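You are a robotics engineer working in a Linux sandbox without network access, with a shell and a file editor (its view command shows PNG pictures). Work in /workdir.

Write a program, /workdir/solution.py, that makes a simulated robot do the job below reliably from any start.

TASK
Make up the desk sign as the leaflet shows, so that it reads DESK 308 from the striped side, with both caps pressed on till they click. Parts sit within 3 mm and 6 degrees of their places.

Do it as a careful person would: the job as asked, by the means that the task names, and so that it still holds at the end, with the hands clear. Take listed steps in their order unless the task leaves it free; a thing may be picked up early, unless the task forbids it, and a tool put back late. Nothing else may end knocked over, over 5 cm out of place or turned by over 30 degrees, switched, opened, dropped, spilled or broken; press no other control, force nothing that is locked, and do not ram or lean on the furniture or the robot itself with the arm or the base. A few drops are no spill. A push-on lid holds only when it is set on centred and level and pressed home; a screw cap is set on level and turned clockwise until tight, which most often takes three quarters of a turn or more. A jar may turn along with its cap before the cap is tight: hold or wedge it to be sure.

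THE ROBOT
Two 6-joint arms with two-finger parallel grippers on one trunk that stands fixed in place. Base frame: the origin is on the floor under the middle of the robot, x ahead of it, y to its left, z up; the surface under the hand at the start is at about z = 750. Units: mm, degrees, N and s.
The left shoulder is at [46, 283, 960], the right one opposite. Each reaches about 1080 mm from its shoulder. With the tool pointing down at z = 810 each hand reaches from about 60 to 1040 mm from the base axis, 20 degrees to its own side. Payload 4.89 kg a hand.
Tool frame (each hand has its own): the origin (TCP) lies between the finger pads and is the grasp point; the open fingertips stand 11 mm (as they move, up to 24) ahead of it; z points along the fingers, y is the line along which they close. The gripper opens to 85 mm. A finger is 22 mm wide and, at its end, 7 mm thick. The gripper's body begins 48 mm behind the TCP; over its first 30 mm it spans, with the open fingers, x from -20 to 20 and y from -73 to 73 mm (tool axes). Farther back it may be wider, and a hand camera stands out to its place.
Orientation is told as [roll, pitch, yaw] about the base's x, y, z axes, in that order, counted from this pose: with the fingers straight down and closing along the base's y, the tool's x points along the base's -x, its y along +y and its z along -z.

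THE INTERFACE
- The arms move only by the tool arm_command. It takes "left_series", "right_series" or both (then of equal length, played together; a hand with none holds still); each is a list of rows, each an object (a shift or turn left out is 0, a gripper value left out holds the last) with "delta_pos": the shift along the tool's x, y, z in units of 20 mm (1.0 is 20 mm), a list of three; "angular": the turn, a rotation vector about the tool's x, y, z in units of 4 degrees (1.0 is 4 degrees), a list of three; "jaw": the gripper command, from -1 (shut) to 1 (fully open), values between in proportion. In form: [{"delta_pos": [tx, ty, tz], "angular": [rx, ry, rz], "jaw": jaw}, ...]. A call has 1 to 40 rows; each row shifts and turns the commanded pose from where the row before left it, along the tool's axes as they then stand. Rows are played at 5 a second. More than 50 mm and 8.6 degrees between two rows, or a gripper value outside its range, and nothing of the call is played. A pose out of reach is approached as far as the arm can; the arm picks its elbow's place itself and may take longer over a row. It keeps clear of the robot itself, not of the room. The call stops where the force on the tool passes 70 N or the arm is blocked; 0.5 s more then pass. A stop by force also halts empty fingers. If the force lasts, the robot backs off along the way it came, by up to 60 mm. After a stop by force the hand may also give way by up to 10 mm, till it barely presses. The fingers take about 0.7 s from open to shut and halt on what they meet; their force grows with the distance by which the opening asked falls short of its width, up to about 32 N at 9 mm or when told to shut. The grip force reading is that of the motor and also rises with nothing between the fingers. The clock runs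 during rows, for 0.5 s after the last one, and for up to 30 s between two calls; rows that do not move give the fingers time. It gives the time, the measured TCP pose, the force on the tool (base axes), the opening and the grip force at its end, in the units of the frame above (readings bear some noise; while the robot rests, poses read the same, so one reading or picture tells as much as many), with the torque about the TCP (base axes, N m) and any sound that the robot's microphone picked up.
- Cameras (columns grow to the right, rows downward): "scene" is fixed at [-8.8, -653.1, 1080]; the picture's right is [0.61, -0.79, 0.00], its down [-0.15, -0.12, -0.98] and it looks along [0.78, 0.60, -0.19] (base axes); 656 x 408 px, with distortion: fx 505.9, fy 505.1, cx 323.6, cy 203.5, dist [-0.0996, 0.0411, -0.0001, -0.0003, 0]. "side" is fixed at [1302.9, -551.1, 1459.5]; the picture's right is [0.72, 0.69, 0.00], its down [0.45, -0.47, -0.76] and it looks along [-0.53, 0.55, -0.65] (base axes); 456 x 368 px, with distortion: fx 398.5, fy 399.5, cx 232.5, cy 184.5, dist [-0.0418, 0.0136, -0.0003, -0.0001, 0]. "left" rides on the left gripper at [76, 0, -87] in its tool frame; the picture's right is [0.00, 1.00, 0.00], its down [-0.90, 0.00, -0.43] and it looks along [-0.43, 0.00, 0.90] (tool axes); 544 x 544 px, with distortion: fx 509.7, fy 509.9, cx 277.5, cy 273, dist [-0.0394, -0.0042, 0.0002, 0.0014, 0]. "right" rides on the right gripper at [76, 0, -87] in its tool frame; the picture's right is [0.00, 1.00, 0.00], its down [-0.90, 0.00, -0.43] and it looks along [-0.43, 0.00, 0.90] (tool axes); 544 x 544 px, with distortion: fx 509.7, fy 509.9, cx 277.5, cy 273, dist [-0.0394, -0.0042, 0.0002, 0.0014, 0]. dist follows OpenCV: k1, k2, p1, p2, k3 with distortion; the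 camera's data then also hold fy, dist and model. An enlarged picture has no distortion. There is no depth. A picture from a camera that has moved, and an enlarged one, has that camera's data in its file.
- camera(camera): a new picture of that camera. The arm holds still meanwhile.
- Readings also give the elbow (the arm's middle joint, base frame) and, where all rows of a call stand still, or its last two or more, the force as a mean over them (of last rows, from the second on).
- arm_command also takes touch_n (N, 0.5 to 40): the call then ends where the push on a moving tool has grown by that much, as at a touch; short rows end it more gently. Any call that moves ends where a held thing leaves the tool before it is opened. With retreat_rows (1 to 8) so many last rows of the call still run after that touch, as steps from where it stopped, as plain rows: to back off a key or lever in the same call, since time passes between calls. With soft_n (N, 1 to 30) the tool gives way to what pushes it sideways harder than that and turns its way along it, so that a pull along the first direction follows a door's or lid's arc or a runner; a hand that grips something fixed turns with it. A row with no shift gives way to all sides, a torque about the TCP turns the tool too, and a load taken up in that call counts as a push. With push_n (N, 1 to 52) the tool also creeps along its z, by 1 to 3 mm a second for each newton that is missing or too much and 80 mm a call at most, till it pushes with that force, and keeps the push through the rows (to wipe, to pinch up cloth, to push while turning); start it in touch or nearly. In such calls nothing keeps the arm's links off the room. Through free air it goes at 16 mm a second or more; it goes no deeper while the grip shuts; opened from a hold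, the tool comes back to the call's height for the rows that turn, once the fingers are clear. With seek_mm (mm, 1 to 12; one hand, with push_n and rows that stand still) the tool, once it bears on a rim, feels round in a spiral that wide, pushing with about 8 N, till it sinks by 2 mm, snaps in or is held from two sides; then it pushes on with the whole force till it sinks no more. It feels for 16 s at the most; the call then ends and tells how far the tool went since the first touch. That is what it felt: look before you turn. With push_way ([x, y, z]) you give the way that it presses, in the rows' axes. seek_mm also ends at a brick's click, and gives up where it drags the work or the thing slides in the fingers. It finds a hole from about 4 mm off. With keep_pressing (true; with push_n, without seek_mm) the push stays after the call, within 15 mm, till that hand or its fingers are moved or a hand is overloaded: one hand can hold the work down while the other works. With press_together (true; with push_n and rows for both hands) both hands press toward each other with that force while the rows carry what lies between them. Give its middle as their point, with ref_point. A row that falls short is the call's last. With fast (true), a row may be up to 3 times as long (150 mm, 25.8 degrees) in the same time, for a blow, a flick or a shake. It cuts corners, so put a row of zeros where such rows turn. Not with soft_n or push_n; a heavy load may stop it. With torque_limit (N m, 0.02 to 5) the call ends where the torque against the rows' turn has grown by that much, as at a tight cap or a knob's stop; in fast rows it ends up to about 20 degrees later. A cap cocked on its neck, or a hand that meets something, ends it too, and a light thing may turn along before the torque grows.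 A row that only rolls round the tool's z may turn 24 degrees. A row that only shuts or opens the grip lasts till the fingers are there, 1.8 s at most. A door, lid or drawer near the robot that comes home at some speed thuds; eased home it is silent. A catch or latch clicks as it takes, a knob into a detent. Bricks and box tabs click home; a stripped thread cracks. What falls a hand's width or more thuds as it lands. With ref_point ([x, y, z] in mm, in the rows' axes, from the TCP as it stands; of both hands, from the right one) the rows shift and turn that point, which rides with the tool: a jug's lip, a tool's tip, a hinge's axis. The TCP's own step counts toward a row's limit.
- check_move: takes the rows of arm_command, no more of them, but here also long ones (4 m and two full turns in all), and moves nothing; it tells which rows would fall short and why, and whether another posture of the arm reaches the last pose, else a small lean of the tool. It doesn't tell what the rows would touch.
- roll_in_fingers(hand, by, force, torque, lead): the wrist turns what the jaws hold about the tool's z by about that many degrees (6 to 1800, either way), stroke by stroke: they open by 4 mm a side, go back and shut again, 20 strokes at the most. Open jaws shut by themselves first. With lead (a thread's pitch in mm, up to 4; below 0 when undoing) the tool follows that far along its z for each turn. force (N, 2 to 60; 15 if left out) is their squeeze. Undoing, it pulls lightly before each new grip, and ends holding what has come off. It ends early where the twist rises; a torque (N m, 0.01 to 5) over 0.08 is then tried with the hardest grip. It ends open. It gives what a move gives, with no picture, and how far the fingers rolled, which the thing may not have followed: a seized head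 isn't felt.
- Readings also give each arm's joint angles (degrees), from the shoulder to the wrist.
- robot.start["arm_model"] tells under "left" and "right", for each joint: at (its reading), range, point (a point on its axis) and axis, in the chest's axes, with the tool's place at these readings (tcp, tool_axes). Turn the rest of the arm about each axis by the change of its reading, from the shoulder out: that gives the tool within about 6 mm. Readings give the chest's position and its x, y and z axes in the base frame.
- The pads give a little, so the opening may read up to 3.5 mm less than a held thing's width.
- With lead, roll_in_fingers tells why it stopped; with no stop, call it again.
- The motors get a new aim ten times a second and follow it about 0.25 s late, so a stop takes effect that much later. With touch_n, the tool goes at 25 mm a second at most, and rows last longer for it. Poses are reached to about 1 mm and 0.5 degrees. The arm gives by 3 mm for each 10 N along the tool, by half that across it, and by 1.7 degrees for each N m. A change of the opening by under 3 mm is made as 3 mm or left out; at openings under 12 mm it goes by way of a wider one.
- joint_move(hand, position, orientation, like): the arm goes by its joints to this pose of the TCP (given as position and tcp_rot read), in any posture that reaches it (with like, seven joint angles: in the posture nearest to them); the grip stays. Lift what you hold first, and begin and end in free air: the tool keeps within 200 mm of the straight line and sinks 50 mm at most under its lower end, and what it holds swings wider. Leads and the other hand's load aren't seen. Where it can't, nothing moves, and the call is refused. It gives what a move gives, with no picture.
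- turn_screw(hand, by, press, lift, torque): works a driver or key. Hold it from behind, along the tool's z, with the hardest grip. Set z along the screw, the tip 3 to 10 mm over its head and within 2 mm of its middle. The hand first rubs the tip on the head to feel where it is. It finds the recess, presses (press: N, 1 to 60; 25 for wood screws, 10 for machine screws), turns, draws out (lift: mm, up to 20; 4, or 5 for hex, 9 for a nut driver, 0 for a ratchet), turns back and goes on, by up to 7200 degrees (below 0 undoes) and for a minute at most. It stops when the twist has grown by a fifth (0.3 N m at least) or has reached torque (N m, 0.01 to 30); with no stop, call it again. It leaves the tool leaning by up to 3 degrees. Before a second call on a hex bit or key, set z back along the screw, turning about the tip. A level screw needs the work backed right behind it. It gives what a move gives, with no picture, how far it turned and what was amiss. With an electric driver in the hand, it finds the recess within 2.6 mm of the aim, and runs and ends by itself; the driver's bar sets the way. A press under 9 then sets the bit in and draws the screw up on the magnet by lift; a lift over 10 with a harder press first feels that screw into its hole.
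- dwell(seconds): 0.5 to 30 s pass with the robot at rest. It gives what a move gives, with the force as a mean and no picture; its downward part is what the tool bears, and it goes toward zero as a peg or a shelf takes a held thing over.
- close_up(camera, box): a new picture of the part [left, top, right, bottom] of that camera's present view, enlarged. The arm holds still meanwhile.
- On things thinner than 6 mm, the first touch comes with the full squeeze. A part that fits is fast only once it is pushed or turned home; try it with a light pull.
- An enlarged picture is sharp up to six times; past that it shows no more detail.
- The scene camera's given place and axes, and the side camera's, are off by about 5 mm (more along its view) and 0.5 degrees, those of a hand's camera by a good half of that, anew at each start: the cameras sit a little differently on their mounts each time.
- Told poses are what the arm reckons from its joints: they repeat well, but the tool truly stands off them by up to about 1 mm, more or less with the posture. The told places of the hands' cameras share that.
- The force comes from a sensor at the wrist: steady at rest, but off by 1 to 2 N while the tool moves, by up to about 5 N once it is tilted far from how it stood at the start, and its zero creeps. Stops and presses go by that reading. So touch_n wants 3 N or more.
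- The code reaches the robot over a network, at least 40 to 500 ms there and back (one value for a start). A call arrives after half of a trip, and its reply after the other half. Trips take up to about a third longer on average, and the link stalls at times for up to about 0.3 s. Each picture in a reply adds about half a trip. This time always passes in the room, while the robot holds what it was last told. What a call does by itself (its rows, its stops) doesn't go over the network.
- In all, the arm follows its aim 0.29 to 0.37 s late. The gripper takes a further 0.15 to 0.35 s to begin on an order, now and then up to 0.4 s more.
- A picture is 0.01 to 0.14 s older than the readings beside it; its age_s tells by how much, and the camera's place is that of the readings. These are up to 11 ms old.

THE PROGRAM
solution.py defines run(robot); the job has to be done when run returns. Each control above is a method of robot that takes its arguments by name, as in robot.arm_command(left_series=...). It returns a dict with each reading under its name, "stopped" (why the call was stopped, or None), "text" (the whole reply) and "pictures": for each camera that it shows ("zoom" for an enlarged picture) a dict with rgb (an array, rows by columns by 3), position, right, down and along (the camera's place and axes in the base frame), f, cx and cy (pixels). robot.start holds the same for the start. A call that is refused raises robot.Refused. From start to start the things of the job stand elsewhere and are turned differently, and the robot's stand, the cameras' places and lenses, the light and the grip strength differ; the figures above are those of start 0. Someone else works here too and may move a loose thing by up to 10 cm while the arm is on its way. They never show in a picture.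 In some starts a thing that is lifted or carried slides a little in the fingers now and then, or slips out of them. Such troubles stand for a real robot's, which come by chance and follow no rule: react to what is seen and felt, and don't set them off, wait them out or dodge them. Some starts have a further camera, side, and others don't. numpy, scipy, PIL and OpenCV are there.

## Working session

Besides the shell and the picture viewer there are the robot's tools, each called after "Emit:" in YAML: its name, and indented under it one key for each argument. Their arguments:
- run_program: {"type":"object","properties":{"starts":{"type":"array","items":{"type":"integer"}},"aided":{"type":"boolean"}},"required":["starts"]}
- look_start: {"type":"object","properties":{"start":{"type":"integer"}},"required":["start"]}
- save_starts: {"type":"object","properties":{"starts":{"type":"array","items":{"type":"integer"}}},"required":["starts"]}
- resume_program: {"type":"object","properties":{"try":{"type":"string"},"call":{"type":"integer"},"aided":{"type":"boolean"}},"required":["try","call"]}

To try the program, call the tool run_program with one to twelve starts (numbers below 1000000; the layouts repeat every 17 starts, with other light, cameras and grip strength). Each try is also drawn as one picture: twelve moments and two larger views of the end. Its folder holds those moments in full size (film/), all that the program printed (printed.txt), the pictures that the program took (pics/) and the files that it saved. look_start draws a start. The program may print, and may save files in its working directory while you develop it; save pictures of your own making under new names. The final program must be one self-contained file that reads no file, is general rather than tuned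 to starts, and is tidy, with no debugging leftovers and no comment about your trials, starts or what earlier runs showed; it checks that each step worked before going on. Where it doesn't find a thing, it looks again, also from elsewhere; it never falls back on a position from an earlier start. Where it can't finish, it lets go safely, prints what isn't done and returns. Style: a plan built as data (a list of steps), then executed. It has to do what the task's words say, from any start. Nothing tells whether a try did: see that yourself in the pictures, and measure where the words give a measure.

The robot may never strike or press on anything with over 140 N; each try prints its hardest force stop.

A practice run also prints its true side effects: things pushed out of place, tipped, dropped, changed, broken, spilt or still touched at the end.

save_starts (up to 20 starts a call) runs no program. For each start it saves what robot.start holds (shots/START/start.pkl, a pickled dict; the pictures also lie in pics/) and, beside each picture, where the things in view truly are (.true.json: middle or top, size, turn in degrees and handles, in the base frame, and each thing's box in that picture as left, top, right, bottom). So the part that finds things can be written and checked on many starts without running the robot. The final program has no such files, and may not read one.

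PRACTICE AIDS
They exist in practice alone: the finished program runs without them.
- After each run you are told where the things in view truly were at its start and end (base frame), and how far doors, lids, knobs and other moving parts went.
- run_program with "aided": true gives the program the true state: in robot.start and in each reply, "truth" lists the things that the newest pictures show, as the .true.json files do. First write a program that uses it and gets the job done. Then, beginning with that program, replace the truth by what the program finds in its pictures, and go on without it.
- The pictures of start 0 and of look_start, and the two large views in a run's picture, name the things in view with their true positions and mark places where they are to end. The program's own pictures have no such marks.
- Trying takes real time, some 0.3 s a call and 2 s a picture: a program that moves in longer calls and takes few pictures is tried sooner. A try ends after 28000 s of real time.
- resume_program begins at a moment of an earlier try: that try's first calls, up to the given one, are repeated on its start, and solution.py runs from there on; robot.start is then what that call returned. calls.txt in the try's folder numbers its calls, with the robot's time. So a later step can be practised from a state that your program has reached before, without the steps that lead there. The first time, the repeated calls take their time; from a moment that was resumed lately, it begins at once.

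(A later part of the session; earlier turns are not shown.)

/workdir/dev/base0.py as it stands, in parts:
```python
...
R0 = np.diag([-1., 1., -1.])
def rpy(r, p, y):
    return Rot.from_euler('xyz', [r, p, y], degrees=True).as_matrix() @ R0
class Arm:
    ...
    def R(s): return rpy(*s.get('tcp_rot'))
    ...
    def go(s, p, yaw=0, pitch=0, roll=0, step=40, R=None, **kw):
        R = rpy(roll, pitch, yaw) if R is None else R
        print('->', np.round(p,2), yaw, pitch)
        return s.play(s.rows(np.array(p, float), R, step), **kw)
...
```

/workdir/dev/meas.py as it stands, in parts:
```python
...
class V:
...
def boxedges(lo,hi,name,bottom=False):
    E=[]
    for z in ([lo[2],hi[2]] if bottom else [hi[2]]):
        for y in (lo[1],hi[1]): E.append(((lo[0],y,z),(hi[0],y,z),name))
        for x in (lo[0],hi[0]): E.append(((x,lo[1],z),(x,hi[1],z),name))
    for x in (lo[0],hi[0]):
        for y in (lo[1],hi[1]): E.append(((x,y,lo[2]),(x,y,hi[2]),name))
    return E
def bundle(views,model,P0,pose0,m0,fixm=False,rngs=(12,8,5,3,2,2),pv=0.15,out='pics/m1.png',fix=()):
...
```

```bash
cd /workdir; cut -c1-200 runs/004_start0/printed.txt | grep -v "^left_\|^chest\|^->" | sed 's/right clock//; s/None \[\].*//'
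```

```text
left clock 1.8 [ 599.7  400.3 1050.7] [-0.2, -0.1, 0.0] F [0.5, 0.0, -0.6] T [-0.01, 0.07, 0.01] w 85.2 0.0 
converge
 4.3 [660.7   9.8 899.1] [-0.1, 0.0, 49.3] F [-0.2, -0.4, -0.2] T [0.04, -0.04, 0.02] w 85.2 0.1 
 5.4 [660.5  10.4 900.5] [-0.1, 0.0, 49.3] F [-0.2, 0.2, -0.3] T [-0.04, -0.03, 0.0] w 85.2 0.0 
 6.4 [661.1  11.2 899.6] [-0.1, 0.0, 49.3] F [-0.5, 0.2, -0.1] T [-0.03, -0.08, 0.01] w 85.2 0.1 
 7.4 [660.4  10.2 900.6] [0.4, -0.1, 49.8] F [-0.6, 0.4, -0.3] T [-0.05, -0.09, 0.01] w 85.2 0.0 
 8.4 [660.1  10.6 899.8] [-0.1, 0.0, 49.3] F [-0.2, 0.2, 0.1] T [-0.04, -0.04, 0.0] w 85.2 0.0 
 9.5 [661.2  11.  899.9] [-0.1, 0.0, 49.3] F [-0.2, 0.5, 0.2] T [-0.07, -0.05, 0.0] w 85.2 0.0 
[661.3, 11.2, 899.7] [-0.1, 0.0, 49.3] [-0.6, 0.4, 0.0]
small steps
0 0.2 [-0.88 -0.09  0.3 ] [-0.1, 0.0, 49.3]
0 0.2 [ 0.38 -0.77  0.2 ] [-0.1, 0.0, 49.3]
0 0.2 [ 0.44 -0.7   0.3 ] [-0.1, 0.0, 49.3]
0 0.2 [ 0.37 -0.63  0.2 ] [-0.1, 0.0, 49.3]
0 -0.2 [ 0.44 -0.7   0.3 ] [-0.1, 0.0, 49.3]
0 -0.2 [ 0.44 -0.7   0.3 ] [-0.1, 0.0, 49.3]
0 -0.2 [ 0.37 -0.63  0.3 ] [-0.1, 0.0, 49.3]
0 -0.2 [-0.83  0.13  0.1 ] [-0.1, 0.0, 49.3]
0 -0.2 [-0.75  0.06  0.1 ] [-0.1, 0.0, 49.3]
0 -0.2 [-0.75  0.06  0.1 ] [-0.1, 0.0, 49.3]
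1 0.2 [-0.75  0.06  0.1 ] [-0.1, 0.0, 49.3]
1 0.2 [-0.83  0.13  0.1 ] [-0.1, 0.0, 49.3]
1 0.2 [-0.83  0.13  0.1 ] [-0.1, 0.0, 49.3]
1 0.2 [-0.75  0.06  0.1 ] [-0.1, 0.0, 49.3]
1 -0.2 [-0.83  0.13  0.1 ] [-0.1, 0.0, 49.3]
1 -0.2 [-0.83  0.13  0.1 ] [-0.1, 0.0, 49.3]
1 -0.2 [-0.83  0.13  0.1 ] [-0.1, 0.0, 49.3]
1 -0.2 [-0.75  0.06  0.1 ] [-0.1, 0.0, 49.3]
1 -0.2 [-0.75  0.06  0.1 ] [-0.1, 0.0, 49.3]
1 -0.2 [-0.67 -0.92  0.1 ] [-0.1, 0.0, 49.3]
2 0.2 [-0.68 -0.78  0.1 ] [-0.1, 0.0, 49.3]
2 0.2 [-0.68 -0.78  0.1 ] [-0.1, 0.0, 49.3]
2 0.2 [-0.68 -0.78  0.1 ] [-0.1, 0.0, 49.3]
2 0.2 [-0.68 -0.78  0.1 ] [-0.1, 0.0, 49.3]
2 -0.2 [-0.75 -0.86  0.1 ] [-0.1, 0.0, 49.3]
2 -0.2 [-0.68 -0.78  0.1 ] [-0.1, 0.0, 49.3]
2 -0.2 [-0.68 -0.78  0.1 ] [-0.1, 0.0, 49.3]
2 -0.2 [-0.68 -0.78  0.1 ] [-0.1, 0.0, 49.3]
2 -0.2 [-0.68 -0.78  0.1 ] [-0.1, 0.0, 49.3]
2 -0.2 [-0.6  -0.99 -0.7 ] [-0.1, 0.0, 49.3]
 45.2 [661.9  10.4 900.8] [-0.1, 0.0, 49.3] F [-0.3, 0.3, 0.2] T [-0.05, -0.04, -0.01] w 0.0 24.1 
desk
 46.5 [713.5 -35.  880. ] [0.0, 0.0, 49.3] F [-0.6, 0.6, -0.4] T [-0.09, -0.08, 0.02] w 0.0 24.0 
 47.9 [713.7 -35.1 778.4] [0.0, 0.0, 49.3] F [-0.4, 0.1, 0.3] T [-0.02, -0.07, 0.01] w 0.0 24.5 
 49.3 [714.  -34.8 777.4] [-0.1, 0.0, 49.3] F [0.0, 0.4, 0.2] T [-0.05, -0.01, 0.01] w 0.0 24.7 
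 50.7 [713.8 -34.9 776.4] [-0.1, 0.0, 49.3] F [-0.1, 0.3, 0.3] T [-0.05, -0.02, 0.03] w 0.0 24.0 
 52.2 [713.8 -35.1 775.4] [-0.1, 0.0, 49.3] F [-0.2, 0.5, 0.5] T [-0.08, -0.03, 0.02] w 0.0 23.9 
 53.6 [713.9 -35.  774.5] [-0.1, 0.0, 49.3] F [0.0, 0.1, 0.4] T [-0.02, -0.02, 0.01] w 0.0 24.5 
 55.0 [713.9 -35.  774. ] [-0.1, 0.0, 49.3] F [0.0, 0.6, 1.6] T [-0.07, -0.01, 0.01] w 0.0 24.2 
 56.4 [713.9 -35.  774. ] [-0.1, 0.0, 49.3] F [-0.1, 0.5, 3.1] T [-0.1, 0.02, 0.02] w 0.0 24.5 
 57.8 [713.9 -35.  774. ] [-0.1, 0.0, 49.3] F [-0.7, -0.1, 5.2] T [-0.05, 0.03, 0.01] w 0.0 24.2 
 59.3 [713.9 -35.  774. ] [-0.1, 0.0, 49.3] F [-1.3, -0.2, 7.0] T [-0.1, 0.06, 0.01] w 0.0 24.8 
 60.7 [714.1 -34.7 876.7] [0.0, 0.1, 49.8] F [0.1, -0.1, -0.3] T [0.0, 0.0, 0.01] w 0.0 24.5 
base
 61.9 [679.4  -5.6 880.3] [-0.1, 0.1, 49.2] F [-0.1, -0.2, -0.2] T [0.0, -0.01, 0.02] w 0.0 24.0 
 63.4 [677.8  -4.1 788.3] [0.0, 0.2, 49.3] F [-0.2, 0.9, 0.0] T [-0.14, -0.03, 0.02] w 0.0 24.2 
 64.8 [678.6  -4.4 787.4] [0.0, 0.2, 49.2] F [0.1, 0.3, 0.2] T [-0.07, 0.02, 0.02] w 0.0 24.3 
 66.2 [678.3  -4.5 786.1] [0.0, 0.2, 49.2] F [-0.3, 0.4, 0.6] T [-0.09, -0.04, 0.01] w 0.0 24.0 
 67.7 [678.4  -4.5 785.8] [0.0, 0.1, 49.2] F [-0.1, 0.4, 2.3] T [-0.08, -0.04, 0.01] w 0.0 24.5 
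 69.1 [678.4  -4.5 785.8] [0.0, 0.1, 49.2] F [-0.4, -0.1, 3.4] T [-0.05, -0.04, 0.02] w 0.0 23.7 
 70.5 [678.4  -4.5 785.8] [0.0, 0.1, 49.2] F [-1.4, -0.4, 5.4] T [-0.06, -0.08, 0.03] w 0.0 24.0 
 71.9 [678.4  -4.5 785.8] [0.0, 0.0, 49.2] F [-1.7, -0.9, 7.5] T [-0.04, -0.03, 0.02] w 0.0 22.1 
 73.3 [678.5  -4.6 785.8] [0.4, 0.0, 49.2] F [-1.9, -0.7, 11.5] T [-0.22, 0.07, 0.03] w 0.0 23.6 
 74.8 [678.   -4.9 875.6] [-0.1, -0.3, 49.7] F [-0.1, 0.2, 0.0] T [-0.06, -0.03, 0.0] w 0.0 24.1 
rail
 75.8 [660.5  10.4 879.8] [0.0, 0.2, 49.2] F [0.2, 0.0, 0.1] T [0.0, 0.05, 0.0] w 0.0 24.0 
 77.0 [661.2  10.7 803.8] [0.0, 0.0, 49.7] F [-0.3, 0.0, 0.7] T [-0.01, -0.05, 0.01] w 0.0 24.5 
 78.4 [661.2  10.5 803.2] [0.0, -0.1, 49.7] F [0.0, 0.2, 0.5] T [-0.03, 0.01, 0.02] w 0.0 24.6 
 79.8 [661.4  10.4 802.1] [0.0, -0.1, 49.7] F [-0.4, 0.5, 0.6] T [-0.08, -0.04, 0.01] w 0.0 24.7 
 81.3 [661.2  10.4 801. ] [0.0, -0.1, 49.7] F [-0.4, 0.7, 1.0] T [-0.11, -0.05, 0.02] w 0.0 24.4 
 82.7 [661.2  10.4 801. ] [0.0, 0.0, 49.7] F [-0.5, 0.1, 3.6] T [-0.08, 0.02, 0.02] w 0.0 22.1 
 84.2 [661.2  10.4 801. ] [0.0, 0.0, 49.7] F [-1.3, 0.1, 5.7] T [-0.13, 0.0, 0.01] w 0.0 21.9 
 85.6 [661.2  10.4 801. ] [0.0, 0.0, 49.7] F [-2.0, -0.6, 7.6] T [-0.06, -0.02, 0.03] w 0.0 22.0 
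 87.0 [661.2  10.4 801. ] [0.0, 0.0, 49.7] F [-2.5, -1.1, 10.4] T [-0.1, 0.07, 0.01] w 0.0 21.7 
 88.2 [660.6  10.6 875.8] [0.1, 0.1, 49.2] F [-0.6, 0.5, -0.3] T [-0.09, -0.09, 0.0] w 0.0 24.4 
pin
 89.6 [588.8 -73.1 880.3] [0.1, -0.1, 49.2] F [-0.2, 0.3, 0.1] T [-0.06, -0.02, -0.01] w 0.0 24.0 
 90.6 [588.8 -72.9 869.5] [0.1, 0.1, 49.7] F [-0.1, 0.4, 0.4] T [-0.05, -0.03, 0.02] w 0.0 24.3 
 92.0 [589.1 -72.9 868.1] [0.1, 0.1, 49.7] F [-0.1, 0.5, 0.3] T [-0.07, -0.02, 0.01] w 0.0 24.0 
 93.5 [589.2 -72.9 867.1] [0.1, 0.1, 49.7] F [-0.1, 0.3, 0.2] T [-0.05, -0.02, 0.03] w 0.0 24.2 
 94.9 [589.1 -72.6 866.2] [0.1, 0.1, 49.7] F [-0.4, 0.3, 0.1] T [-0.05, -0.04, 0.02] w 0.0 23.8 
 96.3 [589.3 -72.8 865.1] [0.1, 0.1, 49.7] F [0.0, 0.3, 0.5] T [-0.03, 0.01, 0.03] w 0.0 24.2 
 97.8 [589.3 -72.9 864. ] [0.1, 0.1, 49.7] F [-0.2, -0.2, 0.5] T [0.02, -0.02, 0.03] w 0.0 24.3 
 99.2 [589.3 -72.9 863.8] [0.1, 0.1, 49.7] F [-0.5, 0.0, 2.3] T [-0.01, -0.05, 0.02] w 0.0 21.9 
 100.6 [589.3 -72.9 863.8] [0.1, 0.1, 49.7] F [-1.1, -0.5, 5.7] T [0.0, -0.03, 0.02] w 0.0 21.5 
 102.0 [589.3 -72.9 863.8] [0.0, 0.1, 49.7] F [-1.8, -0.5, 7.9] T [-0.06, -0.05, 0.03] w 0.0 21.8 
 103.1 [588.9 -73.  877. ] [0.1, 0.1, 49.2] F [-0.4, 0.7, -0.1] T [-0.1, -0.06, -0.01] w 0.0 24.1 
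 104.7 [714.3 -34.6 881.2] [-0.4, 0.0, 49.7] F [-0.3, 0.6, 0.0] T [-0.11, -0.05, 0.0] w 0.0 23.7 
 106.1 [713.3 -34.7 783.5] [0.0, -0.2, 49.2] F [-0.3, 0.5, 0.4] T [-0.08, -0.02, 0.01] w 0.0 24.5 
 109.2 [713.4 -34.6 774. ] [0.0, -0.3, 49.2] F [-0.3, 0.2, 1.1] T [-0.04, 0.0, 0.02] w 0.0 23.9 stopped in row 12 (right hand): the force on the tool changed by as much as was asked; the co
clock: 109.2
right_position: [713.4, -34.6, 774.0]
right_tcp_rot: [0.0, -0.3, 49.2]
right_wrist_force: [-0.3, 0.2, 1.1]
right_wrist_torque: [-0.04, 0.0, 0.02]
right_gripper_width: 0.0
right_grip_force: 23.9
right_joint angles: [20.3, 49.3, 0.0, 75.1, 124.7, 89.9, -28.9]
right_elbow: [360.0, -301.9, 1237.1]
right joints allow a turn about the tool's z of: [200.0, -140.0]
stopped in row 12 (right hand): the force on the tool changed by as much as was asked; the commanded pose now lies on the row's line, as far along as the tool got
 110.7 [713.5 -34.6 774.1] [0.0, -0.3, 49.2] F [-0.4, 0.2, 0.6] T [-0.04, -0.03, 0.02] w 0.0 24.3 
 112.1 [714.3 -35.4 880.4] [0.1, 0.2, 49.7] F [-0.3, 0.5, -0.3] T [-0.06, -0.02, 0.0] w 0.0 24.4 
```

```bash
cd /workdir; cat dev/base0.py > solution.py; cat >> solution.py <<'EOF'
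def run(robot):
    L, Rr = Arm(robot,'left'), Arm(robot,'right')
    S = np.array([760,-286,900.])
    Rr.go(S,0)
    def step(d,a,n=1):
        r=robot.arm_command(right_series=[{'delta_pos':(R0@np.array(d)/20/n).tolist(),'angular':(R0@np.array(a)/4/n).tolist()}]*n); Arm.last=r
        return f"{(Rr.p-S).round(1)} {r['right_tcp_rot']} {np.delete(r['right_joint angles'],2)}"
    for ax in range(2):
        c=0
        for d in [.25]*10+[-.25]*8:
            v=[0,0,0]; v[ax]=d; c+=d
            print(ax,c,step(v,[0,0,0]))
    c=0
    for d in [.1]*9+[-.1]*7:
        c+=d; print('yaw',round(c,1),step([0,0,0],[0,0,d]))
    print('cycles')
    for k in range(8):
        step([4,4,4],[1,1,1]); print(k*.2,step([-4+.2,-4+.2,-4],[-1,-1,-1],2))
    print('cycles z')
    for k in range(8):
        step([0,0,5],[0,0,0]); print(k*.2,step([.2,.2,-5],[0,0,0],2))
    print('.\n'*600)
EOF
```

```text
(no output)
```

Emit:
run_program:
  starts: [0]

```text
start 0: the program ran to its end; ended at 92 s after 85 calls; force stops 0; side effects: none; picture: runs/005_start0/film.png
truly, at the start (base frame, mm): sign stand middle [661.0, 10.0, 795.0], turned -131.0 degrees; word tile middle [944.0, -288.0, 784.0], turned -101.0 degrees; number three tile middle [929.0, -361.0, 784.0], turned -101.0 degrees; number zero tile middle [834.0, 150.0, 784.0], turned -106.0 degrees; number eight tile middle [865.0, 256.0, 784.0], turned -106.0 degrees; top rail middle [705.0, -308.0, 757.0], turned 66.0 degrees; post cap middle [847.0, 0.0, 758.0], turned -76.0 degrees; post cap middle [820.0, -116.0, 758.0], turned -11.0 degrees; number five tile middle [850.0, 203.0, 784.0], turned -106.0 degrees; slotted block middle [850.0, 203.0, 759.0], turned -106.0 degrees
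truly, at the end (base frame, mm): sign stand middle [661.0, 10.0, 795.0], turned -131.0 degrees; word tile middle [944.0, -288.0, 784.0], turned -101.0 degrees; number three tile middle [929.0, -361.0, 784.0], turned -101.0 degrees; number zero tile middle [834.0, 150.0, 784.0], turned -106.0 degrees; number eight tile middle [865.0, 256.0, 784.0], turned -106.0 degrees; top rail middle [705.0, -308.0, 757.0], turned 66.0 degrees; post cap middle [847.0, 0.0, 758.0], turned -76.0 degrees; post cap middle [820.0, -116.0, 758.0], turned -11.0 degrees; slotted block middle [944.0, -288.0, 759.0], turned -101.0 degrees; number six tile middle [959.0, -214.0, 784.0], turned -101.0 degrees; number five tile middle [850.0, 203.0, 784.0], turned -106.0 degrees; slotted block middle [850.0, 203.0, 759.0], turned -106.0 degrees
2  8.980e+01 -1.000e-01]
0.6000000000000001 [1.6 0.9 0.9] [0.0, 0.1, 0.3] [ 1.000e-01  3.530e+01  7.930e+01  1.146e+02  9.000e+01 -2.000e-01]
0.8 [1.5 1.2 0.7] [0.1, 0.2, 0.1] [1.000e-01 3.540e+01 7.920e+01 1.145e+02 8.990e+01 0.000e+00]
1.0 [1.7 1.5 0.3] [-0.2, 0.0, 0.2] [  0.2  35.4  79.3 114.7  90.2   0. ]
1.2000000000000002 [1.7 2.1 0.2] [-0.1, 0.1, 0.2] [  0.2  35.4  79.2 114.6  90.1   0. ]
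1.4000000000000001 [2.3 2.4 0.4] [0.0, 0.2, 0.4] [  0.2  35.6  79.  114.4  90.   -0.2]
cycles z
0.0 [2.4 2.1 0.3] [0.0, 0.2, 0.4] [  0.2  35.6  79.  114.4  90.   -0.2]
0.2 [2.3 2.2 0.4] [0.0, 0.2, 0.4] [  0.2  35.6  79.  114.3  90.   -0.2]
0.4 [ 3.   2.9 -0.2] [0.0, 0.2, 0.4] [ 2.000e-01  3.570e+01  7.880e+01  1.143e+02  9.000e+01 -1.000e-01]
0.6000000000000001 [3.1 3.  0. ] [0.0, 0.2, 0.4] [ 2.000e-01  3.570e+01  7.880e+01  1.143e+02  9.000e+01 -1.000e-01]
0.8 [3.  3.  0.3] [0.0, 0.2, 0.4] [ 3.000e-01  3.570e+01  7.880e+01  1.143e+02  9.000e+01 -1.000e-01]
1.0 [2.9 3.1 0.1] [0.0, 0.2, 0.4] [ 3.000e-01  3.570e+01  7.880e+01  1.143e+02  9.000e+01 -1.000e-01]
1.2000000000000002 [3.7 3.6 0.3] [0.0, 0.2, 0.4] [ 3.000e-01  3.580e+01  7.870e+01  1.142e+02  9.000e+01 -1.000e-01]
1.4000000000000001 [3.6 3.7 0.2] [0.0, 0.2, 0.4] [ 3.000e-01  3.580e+01  7.870e+01  1.142e+02  9.000e+01 -1.000e-01]
.
.
.
.
.
.
.
.
.
.
.
.
.
.
.
.
.
.
.
.
.
.
.
.
.
.
.
.
.
.
.
.
.
.
.
.
.
.
.
.
.
.
.
.
.
.
.
.
.
.
.
.
.
.
.
.
.
.
.
.
.
.
.
.
.
.
.
.
.
.
.
.
.
.
.
.
.
.
.
.
.
.
.
.
.
.
.
.
.
.
.
.
.
.
.
.
.
.
.
.
.
.
.
.
.
.
.
.
.
.
.
.
.
.
.
.
.
.
.
.
.
.
.
.
.
.
.
.
.
.
.
.
.
.
.
.
.
.
.
.
.
.
.
.
.
.
.
.
.
.
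.
.
.
.
.
.
.
.
.
.
.
.
.
.
.
.
.
.
.
.
.
.
.
.
.
.
.
.
.
.
.
.
.
.
.
.
.
.
.
.
.
.
.
.
.
.
.
.
.
.
.
.
.
.
.
.
.
.
.
.
.
.
.
.
.
.
.
.
.
.
.
.
.
.
.
.
.
.
.
.
.
.
.
.
.
.
.
.
.
.
.
.
.
.
.
.
.
.
.
.
.
.
.
.
.
.
.
.
.
.
.
.
.
.
.
.
.
.
.
.
.
.
.
.
.
.
.
.
.
.
.
.
.
.
.
.
.
.
.
.
.
.
.
.
.
.
.
.
.
.
.
.
.
.
.
.
.
.
.
.
.
.
.
.
.
.
.
.
.
.
.
.
.
.
.
.
.
.
.
.
.
.
.
.
.
.
.
.
.
.
.
.
.
.
.
.
.
.
.
.
.
.
.
.
.
.
.
.
.
.
.
.
.
.
.
.
.
.
.
.
.
.
.
.
.
.
.
.
.
.
.
.
.
.
.
.
.
.
.
.
.
.
.
.
.
.
.
.
.
.
.
.
.
.
.
.
.
.
.
.
.
.
.
.
.
.
.
.
.
.
.
.
.
.
.
.
.
.
.
.
.
.
.
.
.
.
.
.
.
.
.
.
.
.
.
.
.
.
.
.
.
.
.
.
.
.
.
.
.
.
.
.
.
.
.
.
.
.
.
.
.
.
.
.
.
.
.
.
.
.
.
.
.
.
.
.
.
.
.
.
.
.
.
.
.
.
.
.
.
.
.
.
.
.
.
.
.
.
.
.
.
.
.
.
.
.
.
.
.
.
.
.
.
.
.
.
.
.
.
.
.
.
.
.
.
.
.
.
.
.
.
.
.
.
.
.
.
.
.
.
.
.
.
.
.
.
.
.
.
.
.
.
.
.
.
.
.
.
.
.
.
.
.
.
.
.
.
.
.
.
.
.
.
.
.
.
.
.
.
.
.
.
.
.
.
.
.
.
.
.
```

```bash
cd /workdir; grep -v '^\.' runs/005_start0/printed.txt
```

```text
-> [ 760. -286.  900.] 0 0
right clock 2.1 [ 760.4 -286.3  900. ] [0.0, 0.1, 0.0] F [-0.1, -0.1, 0.2] T [-0.01, -0.01, 0.0] w 85.2 0.0 None [] 1.2
0 0.25 [ 0.2 -0.2  0.5] [0.0, 0.0, 0.0] [  0.   35.1  79.8 114.9  90.    0. ]
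0 0.5 [ 0.2 -0.2  0.5] [0.0, 0.0, 0.0] [  0.   35.1  79.8 114.9  90.    0. ]
0 0.75 [ 0.2 -0.2  0.5] [0.0, 0.0, 0.0] [  0.   35.1  79.8 114.9  90.    0. ]
0 1.0 [0.9 0.5 0.4] [0.0, 0.0, 0.0] [0.000e+00 3.520e+01 7.960e+01 1.148e+02 9.000e+01 1.000e-01]
0 1.25 [0.9 0.4 0.5] [0.0, 0.0, 0.0] [  0.   35.2  79.6 114.8  90.    0. ]
0 1.5 [ 1.5 -0.4  0.7] [0.0, 0.0, 0.0] [  0.   35.3  79.5 114.8  90.    0. ]
0 1.75 [ 1.5 -0.4  0.7] [0.0, 0.0, 0.0] [  0.   35.3  79.5 114.8  90.    0. ]
0 2.0 [ 1.5 -0.4  0.7] [0.0, 0.0, 0.0] [  0.   35.3  79.5 114.8  90.    0. ]
0 2.25 [ 1.5 -0.4  0.7] [0.0, 0.0, 0.0] [  0.   35.3  79.5 114.8  90.    0. ]
0 2.5 [ 1.5 -0.4  0.7] [0.0, 0.0, 0.0] [  0.   35.3  79.5 114.8  90.    0. ]
0 2.25 [ 1.5 -0.4  0.7] [0.0, 0.0, 0.0] [  0.   35.3  79.5 114.8  90.    0. ]
0 2.0 [ 1.5 -0.4  0.7] [0.0, 0.0, 0.0] [  0.   35.3  79.5 114.8  90.    0. ]
0 1.75 [ 1.5 -0.4  0.7] [0.0, 0.0, 0.0] [  0.   35.3  79.5 114.8  90.    0. ]
0 1.5 [ 1.5 -0.4  0.7] [0.0, 0.0, 0.0] [  0.   35.3  79.5 114.8  90.    0. ]
0 1.25 [ 1.5 -0.4  0.7] [0.0, 0.0, 0.0] [  0.   35.3  79.5 114.8  90.    0. ]
0 1.0 [ 1.5 -0.4  0.7] [0.0, 0.0, 0.0] [  0.   35.3  79.5 114.8  90.    0. ]
0 0.75 [1.  0.5 0.7] [0.0, 0.0, 0.0] [0.000e+00 3.520e+01 7.960e+01 1.148e+02 9.000e+01 1.000e-01]
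0 0.5 [ 0.  -0.3  0.7] [0.0, 0.0, 0.0] [  0.   35.1  79.8 114.9  90.    0. ]
1 0.25 [ 0.  -0.3  0.8] [0.0, 0.0, 0.0] [  0.   35.1  79.8 114.9  90.    0. ]
1 0.5 [ 0.  -0.3  0.7] [0.0, 0.0, 0.0] [  0.   35.1  79.8 114.9  90.    0. ]
1 0.75 [1.  0.6 0.5] [0.0, 0.0, 0.0] [0.000e+00 3.520e+01 7.960e+01 1.148e+02 9.000e+01 1.000e-01]
1 1.0 [1.  0.5 0.5] [0.0, 0.0, 0.0] [0.000e+00 3.520e+01 7.960e+01 1.148e+02 9.000e+01 1.000e-01]
1 1.25 [1.  0.6 0.5] [0.0, 0.0, 0.0] [0.000e+00 3.520e+01 7.960e+01 1.148e+02 9.000e+01 1.000e-01]
1 1.5 [0.5 1.3 0.7] [0.0, 0.0, 0.0] [1.000e-01 3.520e+01 7.970e+01 1.149e+02 9.000e+01 1.000e-01]
1 1.75 [0.6 1.3 0.7] [0.0, 0.0, 0.0] [1.000e-01 3.520e+01 7.970e+01 1.149e+02 9.000e+01 1.000e-01]
1 2.0 [0.6 1.3 0.7] [0.0, 0.0, 0.0] [1.000e-01 3.520e+01 7.970e+01 1.149e+02 9.000e+01 1.000e-01]
1 2.25 [0.6 1.3 0.7] [0.0, 0.0, 0.0] [1.000e-01 3.520e+01 7.970e+01 1.149e+02 9.000e+01 1.000e-01]
1 2.5 [0.6 1.3 0.7] [0.0, 0.0, 0.0] [1.000e-01 3.520e+01 7.970e+01 1.149e+02 9.000e+01 1.000e-01]
1 2.25 [0.6 1.3 0.7] [0.0, 0.0, 0.0] [1.000e-01 3.520e+01 7.970e+01 1.149e+02 9.000e+01 1.000e-01]
1 2.0 [0.6 1.3 0.7] [0.0, 0.0, 0.0] [1.000e-01 3.520e+01 7.970e+01 1.149e+02 9.000e+01 1.000e-01]
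1 1.75 [0.6 1.3 0.7] [0.0, 0.0, 0.0] [1.000e-01 3.520e+01 7.970e+01 1.149e+02 9.000e+01 1.000e-01]
1 1.5 [0.6 1.3 0.7] [0.0, 0.0, 0.0] [1.000e-01 3.520e+01 7.970e+01 1.149e+02 9.000e+01 1.000e-01]
1 1.25 [0.6 1.3 0.7] [0.0, 0.0, 0.0] [1.000e-01 3.520e+01 7.970e+01 1.149e+02 9.000e+01 1.000e-01]
1 1.0 [0.6 1.3 0.7] [0.0, 0.0, 0.0] [1.000e-01 3.520e+01 7.970e+01 1.149e+02 9.000e+01 1.000e-01]
1 0.75 [0.9 0.4 0.6] [0.0, 0.0, 0.0] [  0.   35.2  79.6 114.8  90.    0. ]
1 0.5 [0.9 0.5 0.6] [0.0, 0.0, 0.0] [0.000e+00 3.520e+01 7.960e+01 1.148e+02 9.000e+01 1.000e-01]
yaw 0.1 [0.9 0.5 0.6] [0.0, 0.0, 0.0] [0.000e+00 3.520e+01 7.960e+01 1.148e+02 9.000e+01 1.000e-01]
yaw 0.2 [0.9 0.5 0.6] [0.0, 0.0, 0.0] [0.000e+00 3.520e+01 7.960e+01 1.148e+02 9.000e+01 1.000e-01]
yaw 0.3 [0.9 0.5 0.6] [0.0, 0.0, 0.0] [0.000e+00 3.520e+01 7.960e+01 1.148e+02 9.000e+01 1.000e-01]
yaw 0.4 [ 0.9  0.5 -0.3] [0.0, 0.0, 0.5] [  0.   35.3  79.6 114.9  90.   -0.5]
yaw 0.5 [ 0.9  0.5 -0.2] [0.0, 0.0, 0.5] [  0.   35.3  79.6 114.9  90.   -0.4]
yaw 0.6 [ 0.9  0.5 -0.2] [0.0, 0.0, 0.5] [  0.   35.3  79.6 114.9  90.   -0.4]
yaw 0.7 [ 0.9  0.5 -0.2] [0.0, 0.0, 0.5] [  0.   35.3  79.6 114.9  90.   -0.4]
yaw 0.8 [ 0.9  0.5 -0.2] [0.0, 0.0, 0.5] [  0.   35.3  79.6 114.9  90.   -0.4]
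yaw 0.9 [ 0.9  0.5 -0.2] [0.0, 0.0, 1.0] [  0.   35.3  79.6 114.9  90.   -0.9]
yaw 0.8 [ 0.9  0.5 -0.2] [0.0, 0.0, 1.0] [  0.   35.3  79.6 114.9  90.   -0.9]
yaw 0.7 [ 0.9  0.5 -0.2] [0.0, 0.0, 1.0] [  0.   35.3  79.6 114.9  90.   -0.9]
yaw 0.6 [ 0.3  0.  -0.1] [0.0, 0.0, 0.5] [  0.   35.2  79.8 115.   90.   -0.5]
yaw 0.5 [ 0.3  0.1 -0.2] [0.0, 0.0, 0.5] [  0.   35.2  79.8 115.   90.   -0.5]
yaw 0.4 [ 0.3  0.  -0.2] [0.0, 0.0, 0.5] [  0.   35.2  79.8 115.   90.   -0.5]
yaw 0.3 [ 0.3  0.  -0.1] [0.0, 0.0, 0.5] [  0.   35.2  79.8 115.   90.   -0.5]
yaw 0.2 [ 0.3  0.  -0.1] [0.0, 0.0, 0.5] [  0.   35.2  79.8 115.   90.   -0.5]
cycles
0.0 [0.3 0.4 0.3] [0.0, -0.1, 0.2] [  0.   35.2  79.8 115.1  90.   -0.2]
0.2 [0.5 0.8 0.1] [0.0, -0.1, 0.2] [ 1.00e-01  3.52e+01  7.97e+01  1.15e+02  9.00e+01 -1.00e-01]
0.4 [1.1 0.5 0.2] [0.2, 0.1, 0.1] [ 0.000e+00  3.530e+01  7.950e+01  1.147e+02  8.980e+01 -1.000e-01]
0.6000000000000001 [1.6 0.9 0.9] [0.0, 0.1, 0.3] [ 1.000e-01  3.530e+01  7.930e+01  1.146e+02  9.000e+01 -2.000e-01]
0.8 [1.5 1.2 0.7] [0.1, 0.2, 0.1] [1.000e-01 3.540e+01 7.920e+01 1.145e+02 8.990e+01 0.000e+00]
1.0 [1.7 1.5 0.3] [-0.2, 0.0, 0.2] [  0.2  35.4  79.3 114.7  90.2   0. ]
1.2000000000000002 [1.7 2.1 0.2] [-0.1, 0.1, 0.2] [  0.2  35.4  79.2 114.6  90.1   0. ]
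1.4000000000000001 [2.3 2.4 0.4] [0.0, 0.2, 0.4] [  0.2  35.6  79.  114.4  90.   -0.2]
cycles z
0.0 [2.4 2.1 0.3] [0.0, 0.2, 0.4] [  0.2  35.6  79.  114.4  90.   -0.2]
0.2 [2.3 2.2 0.4] [0.0, 0.2, 0.4] [  0.2  35.6  79.  114.3  90.   -0.2]
0.4 [ 3.   2.9 -0.2] [0.0, 0.2, 0.4] [ 2.000e-01  3.570e+01  7.880e+01  1.143e+02  9.000e+01 -1.000e-01]
0.6000000000000001 [3.1 3.  0. ] [0.0, 0.2, 0.4] [ 2.000e-01  3.570e+01  7.880e+01  1.143e+02  9.000e+01 -1.000e-01]
0.8 [3.  3.  0.3] [0.0, 0.2, 0.4] [ 3.000e-01  3.570e+01  7.880e+01  1.143e+02  9.000e+01 -1.000e-01]
1.0 [2.9 3.1 0.1] [0.0, 0.2, 0.4] [ 3.000e-01  3.570e+01  7.880e+01  1.143e+02  9.000e+01 -1.000e-01]
1.2000000000000002 [3.7 3.6 0.3] [0.0, 0.2, 0.4] [ 3.000e-01  3.580e+01  7.870e+01  1.142e+02  9.000e+01 -1.000e-01]
1.4000000000000001 [3.6 3.7 0.2] [0.0, 0.2, 0.4] [ 3.000e-01  3.580e+01  7.870e+01  1.142e+02  9.000e+01 -1.000e-01]
```

```bash
cd /workdir; cat dev/base0.py > solution.py; cat >> solution.py <<'EOF'
np.set_printoptions(suppress=True)
def run(robot):
    F=open('log.txt','w')
    L, Rr = Arm(robot,'left'), Arm(robot,'right')
    S = np.array([760,-286,900.])
    Rr.go(S,0)
    def row(d,a=(0,0,0)): return {'delta_pos':(R0@np.array(d)/20).tolist(),'angular':(R0@np.array(a)/4).tolist()}
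    c=np.zeros(3)
    def play(rows):
        r=robot.arm_command(right_series=rows); Arm.last=r
        return f"{(Rr.p-S-c).round(1)} {r['right_tcp_rot']}"
    print(play([{},{},{}]),file=F)
    for name,v,n in (('A',[5,0,5],1),('B',[12,0,10],1),('C',[15,0,15],3),('D',[0,5,5],1)):
        v=np.array(v,float); out=[]
        for k in range(7):
            d=np.array([.2,-.1,.15]); c+=d
            out.append(play([row(v),{}]+[row((-v+d)/n)]*n+[{},{}]).split(']')[0]+']')
        print(name,' '.join(out),file=F)
    for k in range(7):
        a=np.array([2.5,0,2.5]); d=np.array([.1,-.05,.15])
        print('rot',(d*(k+1)).round(2),play([row([0,0,0],a),{},row([0,0,0],-a+d),{},{}]),file=F)
    v=np.array([5,0,5.])
    for st in (1,2.5,.5):
        out=[play([row(v),{},row(-v),{},{}])]
        for k in range(4):
            c+=[0,0,-5]; out.append(play([row([0,0,-st])]*int(5/st)).split(']')[0]+']')
        c+=[0,0,20]; out.append(play([row([0,0,20])]))
        print('down',st,' '.join(out),file=F)
    F.close()
EOF
```

```text
(no output)
```

Emit:
run_program:
  starts: [0]

```text
start 0: the program ran to its end; ended at 102 s after 55 calls; force stops 0; side effects: none; picture: runs/006_start0/film.png
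truly, at the start (base frame, mm): sign stand middle [661.0, 10.0, 795.0], turned -131.0 degrees; word tile middle [944.0, -288.0, 784.0], turned -101.0 degrees; number three tile middle [929.0, -361.0, 784.0], turned -101.0 degrees; number zero tile middle [834.0, 150.0, 784.0], turned -106.0 degrees; number eight tile middle [865.0, 256.0, 784.0], turned -106.0 degrees; top rail middle [705.0, -308.0, 757.0], turned 66.0 degrees; post cap middle [847.0, 0.0, 758.0], turned -76.0 degrees; post cap middle [820.0, -116.0, 758.0], turned -11.0 degrees; number five tile middle [850.0, 203.0, 784.0], turned -106.0 degrees; slotted block middle [850.0, 203.0, 759.0], turned -106.0 degrees
truly, at the end (base frame, mm): sign stand middle [661.0, 10.0, 795.0], turned -131.0 degrees; word tile middle [944.0, -288.0, 784.0], turned -101.0 degrees; number three tile middle [929.0, -361.0, 784.0], turned -101.0 degrees; number zero tile middle [834.0, 150.0, 784.0], turned -106.0 degrees; number eight tile middle [865.0, 256.0, 784.0], turned -106.0 degrees; top rail middle [705.0, -308.0, 757.0], turned 66.0 degrees; post cap middle [847.0, 0.0, 758.0], turned -76.0 degrees; post cap middle [820.0, -116.0, 758.0], turned -11.0 degrees; slotted block middle [944.0, -288.0, 759.0], turned -101.0 degrees; number six tile middle [959.0, -214.0, 784.0], turned -101.0 degrees; number five tile middle [850.0, 203.0, 784.0], turned -106.0 degrees; slotted block middle [850.0, 203.0, 759.0], turned -106.0 degrees
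-> [ 760. -286.  900.] 0 0
right clock 1.9 [ 759.7 -286.2  900.6] [0.0, 0.1, 0.0] F [-0.3, 0.7, 0.3] T [-0.14, -0.02, 0.0] w 85.2 0.0 None [] 1.1
```

```bash
cd /workdir; cat $(find runs/006_start0 -name log.txt)
```

```text
[-0.3 -0.3  0.2] [0.0, 0.0, 0.0]
A [0.  0.4 0.6] [ 0.2 -0.5  0.3] [ 0.1 -0.2  0.6] [-0.1  0.1  0.5] [ 0.3 -0.3  0.2] [ 0.3 -0.1  1.3] [0.1 0.  0.8]
B [ 0.5 -0.4  0.9] [-0.2 -0.2  0.9] [ 0.3 -0.3  1. ] [ 0.4 -0.2  0.7] [0.4 0.  0.8] [ 0.3 -0.   0.7] [-0.   0.1  0.8]
C [-0.  -0.1  1. ] [0.3 0.2 0.7] [0.4 0.2 0.3] [0.5 0.4 0.7] [0.2 0.3 0. ] [0.6 0.5 0.3] [ 0.9  0.4 -0.4]
D [ 0.7  0.6 -0.3] [ 0.8  0.7 -0.2] [ 0.8  0.8 -0.1] [ 1.   0.6 -0. ] [0.7 1.  0.3] [1.1 0.  0.2] [0.7 0.4 0.3]
rot [ 0.1  -0.05  0.15] [0.6 0.7 0.6] [0.3, -0.4, 0.2]
rot [ 0.2 -0.1  0.3] [1.1 0.7 0.4] [0.1, -0.3, 0.5]
rot [ 0.3  -0.15  0.45] [1.1 1.1 0.6] [0.2, -0.3, 0.6]
rot [ 0.4 -0.2  0.6] [0.6 0.6 0.6] [0.3, -0.2, 0.6]
rot [ 0.5  -0.25  0.75] [0.5 0.8 0.3] [0.6, -0.2, 0.9]
rot [ 0.6 -0.3  0.9] [0.7 0.3 0.6] [0.8, -0.6, 0.9]
rot [ 0.7  -0.35  1.05] [0.8 0.3 0.3] [0.7, -0.5, 1.2]
down 1 [ 0.7  0.9 -0.1] [0.7, -0.5, 1.2] [0.5 0.7 0.6] [1.  0.4 0.4] [1.  0.5 0.3] [0.7 0.7 0.3] [1.1 0.4 0.6] [0.7, -0.6, 1.2]
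down 2.5 [0.7 0.4 0.3] [0.7, -0.5, 1.2] [ 0.7  0.5 -0.1] [ 0.8  0.4 -0.1] [0.6 0.2 0.4] [0.7 0.5 0.5] [ 0.7  0.5 -0.2] [0.7, -0.6, 1.2]
down 0.5 [1.2 0.2 0.8] [0.7, -0.5, 1.2] [1.  0.1 0.2] [0.6 0.8 0.7] [0.7 0.8 0.4] [0.6 0.5 0.6] [0.5 0.7 0.1] [0.7, -0.6, 1.2]
```

```bash
cd /workdir; cat > dev/m3.py <<'EOF'
from meas import *
M=np.array([-0.544, -3.251, -6.155, 0.076, 0.05, 0.236])
def Vs(*ii):
    vs=[V(f'runs/003_start0/pics/{i:03d}_zoom') for i in ii]
    for v in vs: v.c=v.c-.5
    return vs
def back(v,uv,z):
    Rm=Rot.from_rotvec(M[3:],degrees=True).as_matrix(); c=v.p+v.R@M[:3]; d=v.R@Rm@np.r_[(np.array(uv)-v.c)/v.f,1]
    return c+d*(z-c[2])/d[2]
def tiles(P):
    g=type('o',(),P); E=[]; B=[((-105,-24,0),(105,24,18))]
    E+=boxedges((-g.bx,-g.by,0),(g.bx,g.by,18),'b')[:4]
    for c,w in ((g.c0,g.w),(g.c1,g.W),(g.c2,g.w)):
        lo=(c-w,-g.t,18); hi=(c+w,g.t,g.h); B.append((lo,hi)); E+=[e for e in boxedges(lo,hi,'t')]
    return E,B
bundle(Vs(36),tiles,dict(bx=105,by=24,c0=-75,c1=0,c2=75,w=18,W=42,t=2.5,h=62),[944,-288,750,-101,0,0],M,fixm=True,rngs=(5,4,3,2,2),pv=.01,fix=('t',))
def rail(P):
    g=type('o',(),P); E=boxedges((-g.x,-g.y,0),(g.x,g.y,g.h),'r')[:4]
    for s in (-1,1):
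        for a in np.arange(0,6.28,.4):
            E.append(((s*g.c+g.r*np.cos(a),g.r*np.sin(a),g.h),(s*g.c+g.r*np.cos(a+.1),g.r*np.sin(a+.1),g.h),'h'))
    return E,[]
bundle(Vs(28,29,31,40),rail,dict(x=118,y=8,h=14,c=110,r=3.4),[705,-308,750,66,0,0],M,fixm=True,rngs=(8,6,4,3,2,2),pv=.05)
v=Vs(34)[0]; m=(v.im.mean(2)<70); ys,xs=np.nonzero(m); print('cap',back(v,(xs.mean(),ys.mean()),757.3))
# fingers
for i in (28,40,42,44,47,49):
    v=Vs(i)[0]; Rm=Rot.from_rotvec(M[3:],degrees=True).as_matrix()
    A=np.array([[0,1,0],[-.9025,0,-.4307],[-.4307,0,.9025]]).T; c=np.array([76,0,-87])+A@M[:3]; A=A@Rm
    m=cv2.morphologyEx((v.im.mean(2)<105).astype(np.uint8),cv2.MORPH_OPEN,np.ones((9,9))); m[:320]=0
    out=[]
    for side in (slice(0,279),slice(280,544)):
        mm=np.zeros_like(m); mm[:,side]=m[:,side]; y=np.nonzero(mm.sum(1)>12)[0][0]; xs=np.nonzero(mm[y+3])[0]
        for uv in ((xs.min()-.5,y-.5),(xs.max()+.5,y-.5)):
            d=A@np.r_[(np.array(uv)-v.c)/v.f,1]; out.append((c+d*(11-c[0])/d[0]).round(1).tolist())
    print(i,out)
EOF
python3 dev/m3.py; python3 - <<'EOF'
import pickle,numpy as np,sys
sys.path.insert(0,'/workdir/dev')
from base0 import *
np.set_printoptions(suppress=True)
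for s in (0,1,2,5,9):
    st=pickle.load(open(f'/workdir/shots/{s}/start.pkl','rb'))
    for h in ('left','right'):
        p=st['pictures'][h]; R=rpy(*st[h+'_tcp_rot']); print(s,h,(R.T@(p['position']-st[h+'_position'])).round(1),(R.T@p['along']).round(4),(R.T@p['right']).round(4),p['f'],p['cx'],p['cy'],p['dist'][0],p['rgb'].shape)
EOF
```

```text
036 380 mad 0.1 [ 0.  0. -0.]
{'bx': 106.67, 'by': 24.4, 'c0': -76.31, 'c1': 0.02, 'c2': 76.35, 'w': 17.97, 'W': 42.52, 't': 2.5, 'h': 62.87}
pose [ 9.4830e+02 -2.8829e+02  7.4662e+02 -1.0150e+02  4.0000e-02 -2.0000e-02] mount [-0.544, -3.251, -6.155, 0.076, 0.05, 0.236] off [-0.24 -0.82]
028 124 mad 0.26 [-0.03 -0.   -0.02]
029 50 mad 0.17 [ 0.04 -0.01  0.02]
031 56 mad 0.1 [-0.02  0.   -0.01]
040 101 mad 0.31 [0.02 0.01 0.02]
{'x': 117.65, 'y': 7.58, 'h': 14.27, 'c': 110.04, 'r': 3.32}
pose [ 7.0458e+02 -3.0785e+02  7.5006e+02  6.6310e+01 -1.0000e-02 -1.0000e-02] mount [-0.544, -3.251, -6.155, 0.076, 0.05, 0.236] off [-0.2   0.23]
cap [ 819.40774101 -116.04969881  757.3       ]
28 [[11.0, -49.8, 6.9], [11.0, -41.4, 6.9], [11.0, 40.9, 7.1], [11.0, 49.5, 7.0]]
40 [[11.0, -37.3, 15.0], [11.0, -29.4, 14.9], [11.0, 28.9, 14.9], [11.0, 37.0, 14.9]]
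42 [[11.0, -27.2, 18.1], [11.0, -19.6, 18.1], [11.0, 13.7, 26.9], [11.0, 22.0, 26.8]]
44 [[11.0, -17.0, 20.0], [11.0, -10.1, 19.9], [11.0, 9.6, 19.8], [11.0, 16.7, 19.7]]
47 [[11.0, -12.0, 20.0], [11.0, -5.1, 19.9], [11.0, 13.7, 26.9], [11.0, 21.7, 26.8]]
49 [[11.0, -5.9, 19.9], [11.0, -0.4, 19.9], [11.0, 13.7, 26.9], [11.0, 22.3, 26.8]]
0 left [ 75.9   0.8 -87.2] [-0.4307 -0.0004  0.9025] [0.     1.     0.0005] 509.7 277.5 273.0 -0.0394 (544, 544, 3)
0 right [ 76.1   0.2 -86.3] [-0.4306 -0.0002  0.9025] [-0.0001  1.      0.0002] 509.7 277.5 273.0 -0.0394 (544, 544, 3)
1 left [ 75.9   0.8 -87.3] [-0.4306 -0.0019  0.9025] [-0.0012  1.      0.0016] 509.7 277.5 273.0 -0.0394 (544, 544, 3)
1 right [ 75.9   0.2 -86.4] [-0.4308 -0.0018  0.9024] [-0.0003  1.      0.0019] 509.7 277.5 273.0 -0.0394 (544, 544, 3)
2 left [ 75.9   0.3 -86.9] [-0.4301  0.0007  0.9028] [ 0.0006  1.     -0.0005] 509.7 277.5 273.0 -0.0394 (544, 544, 3)
2 right [ 76.3  -0.  -86.6] [-0.429   0.0008  0.9033] [ 0.001   1.     -0.0004] 509.7 277.5 273.0 -0.0394 (544, 544, 3)
5 left [ 76.3   0.8 -87.1] [-0.4296 -0.0001  0.9031] [-0.0008  1.     -0.0002] 509.7 277.5 273.0 -0.0394 (544, 544, 3)
5 right [ 76.2   0.5 -86.4] [-0.4297  0.0011  0.903 ] [-0.0003  1.     -0.0015] 509.7 277.5 273.0 -0.0394 (544, 544, 3)
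9 left [ 76.1   0.5 -87.3] [-0.43    0.0027  0.9027] [-0.0002  1.     -0.003 ] 509.7 277.5 273.0 -0.0394 (544, 544, 3)
9 right [ 75.6  -0.1 -86.5] [-0.43    0.0021  0.9028] [-0.0004  1.     -0.0025] 509.7 277.5 273.0 -0.0394 (544, 544, 3)
```

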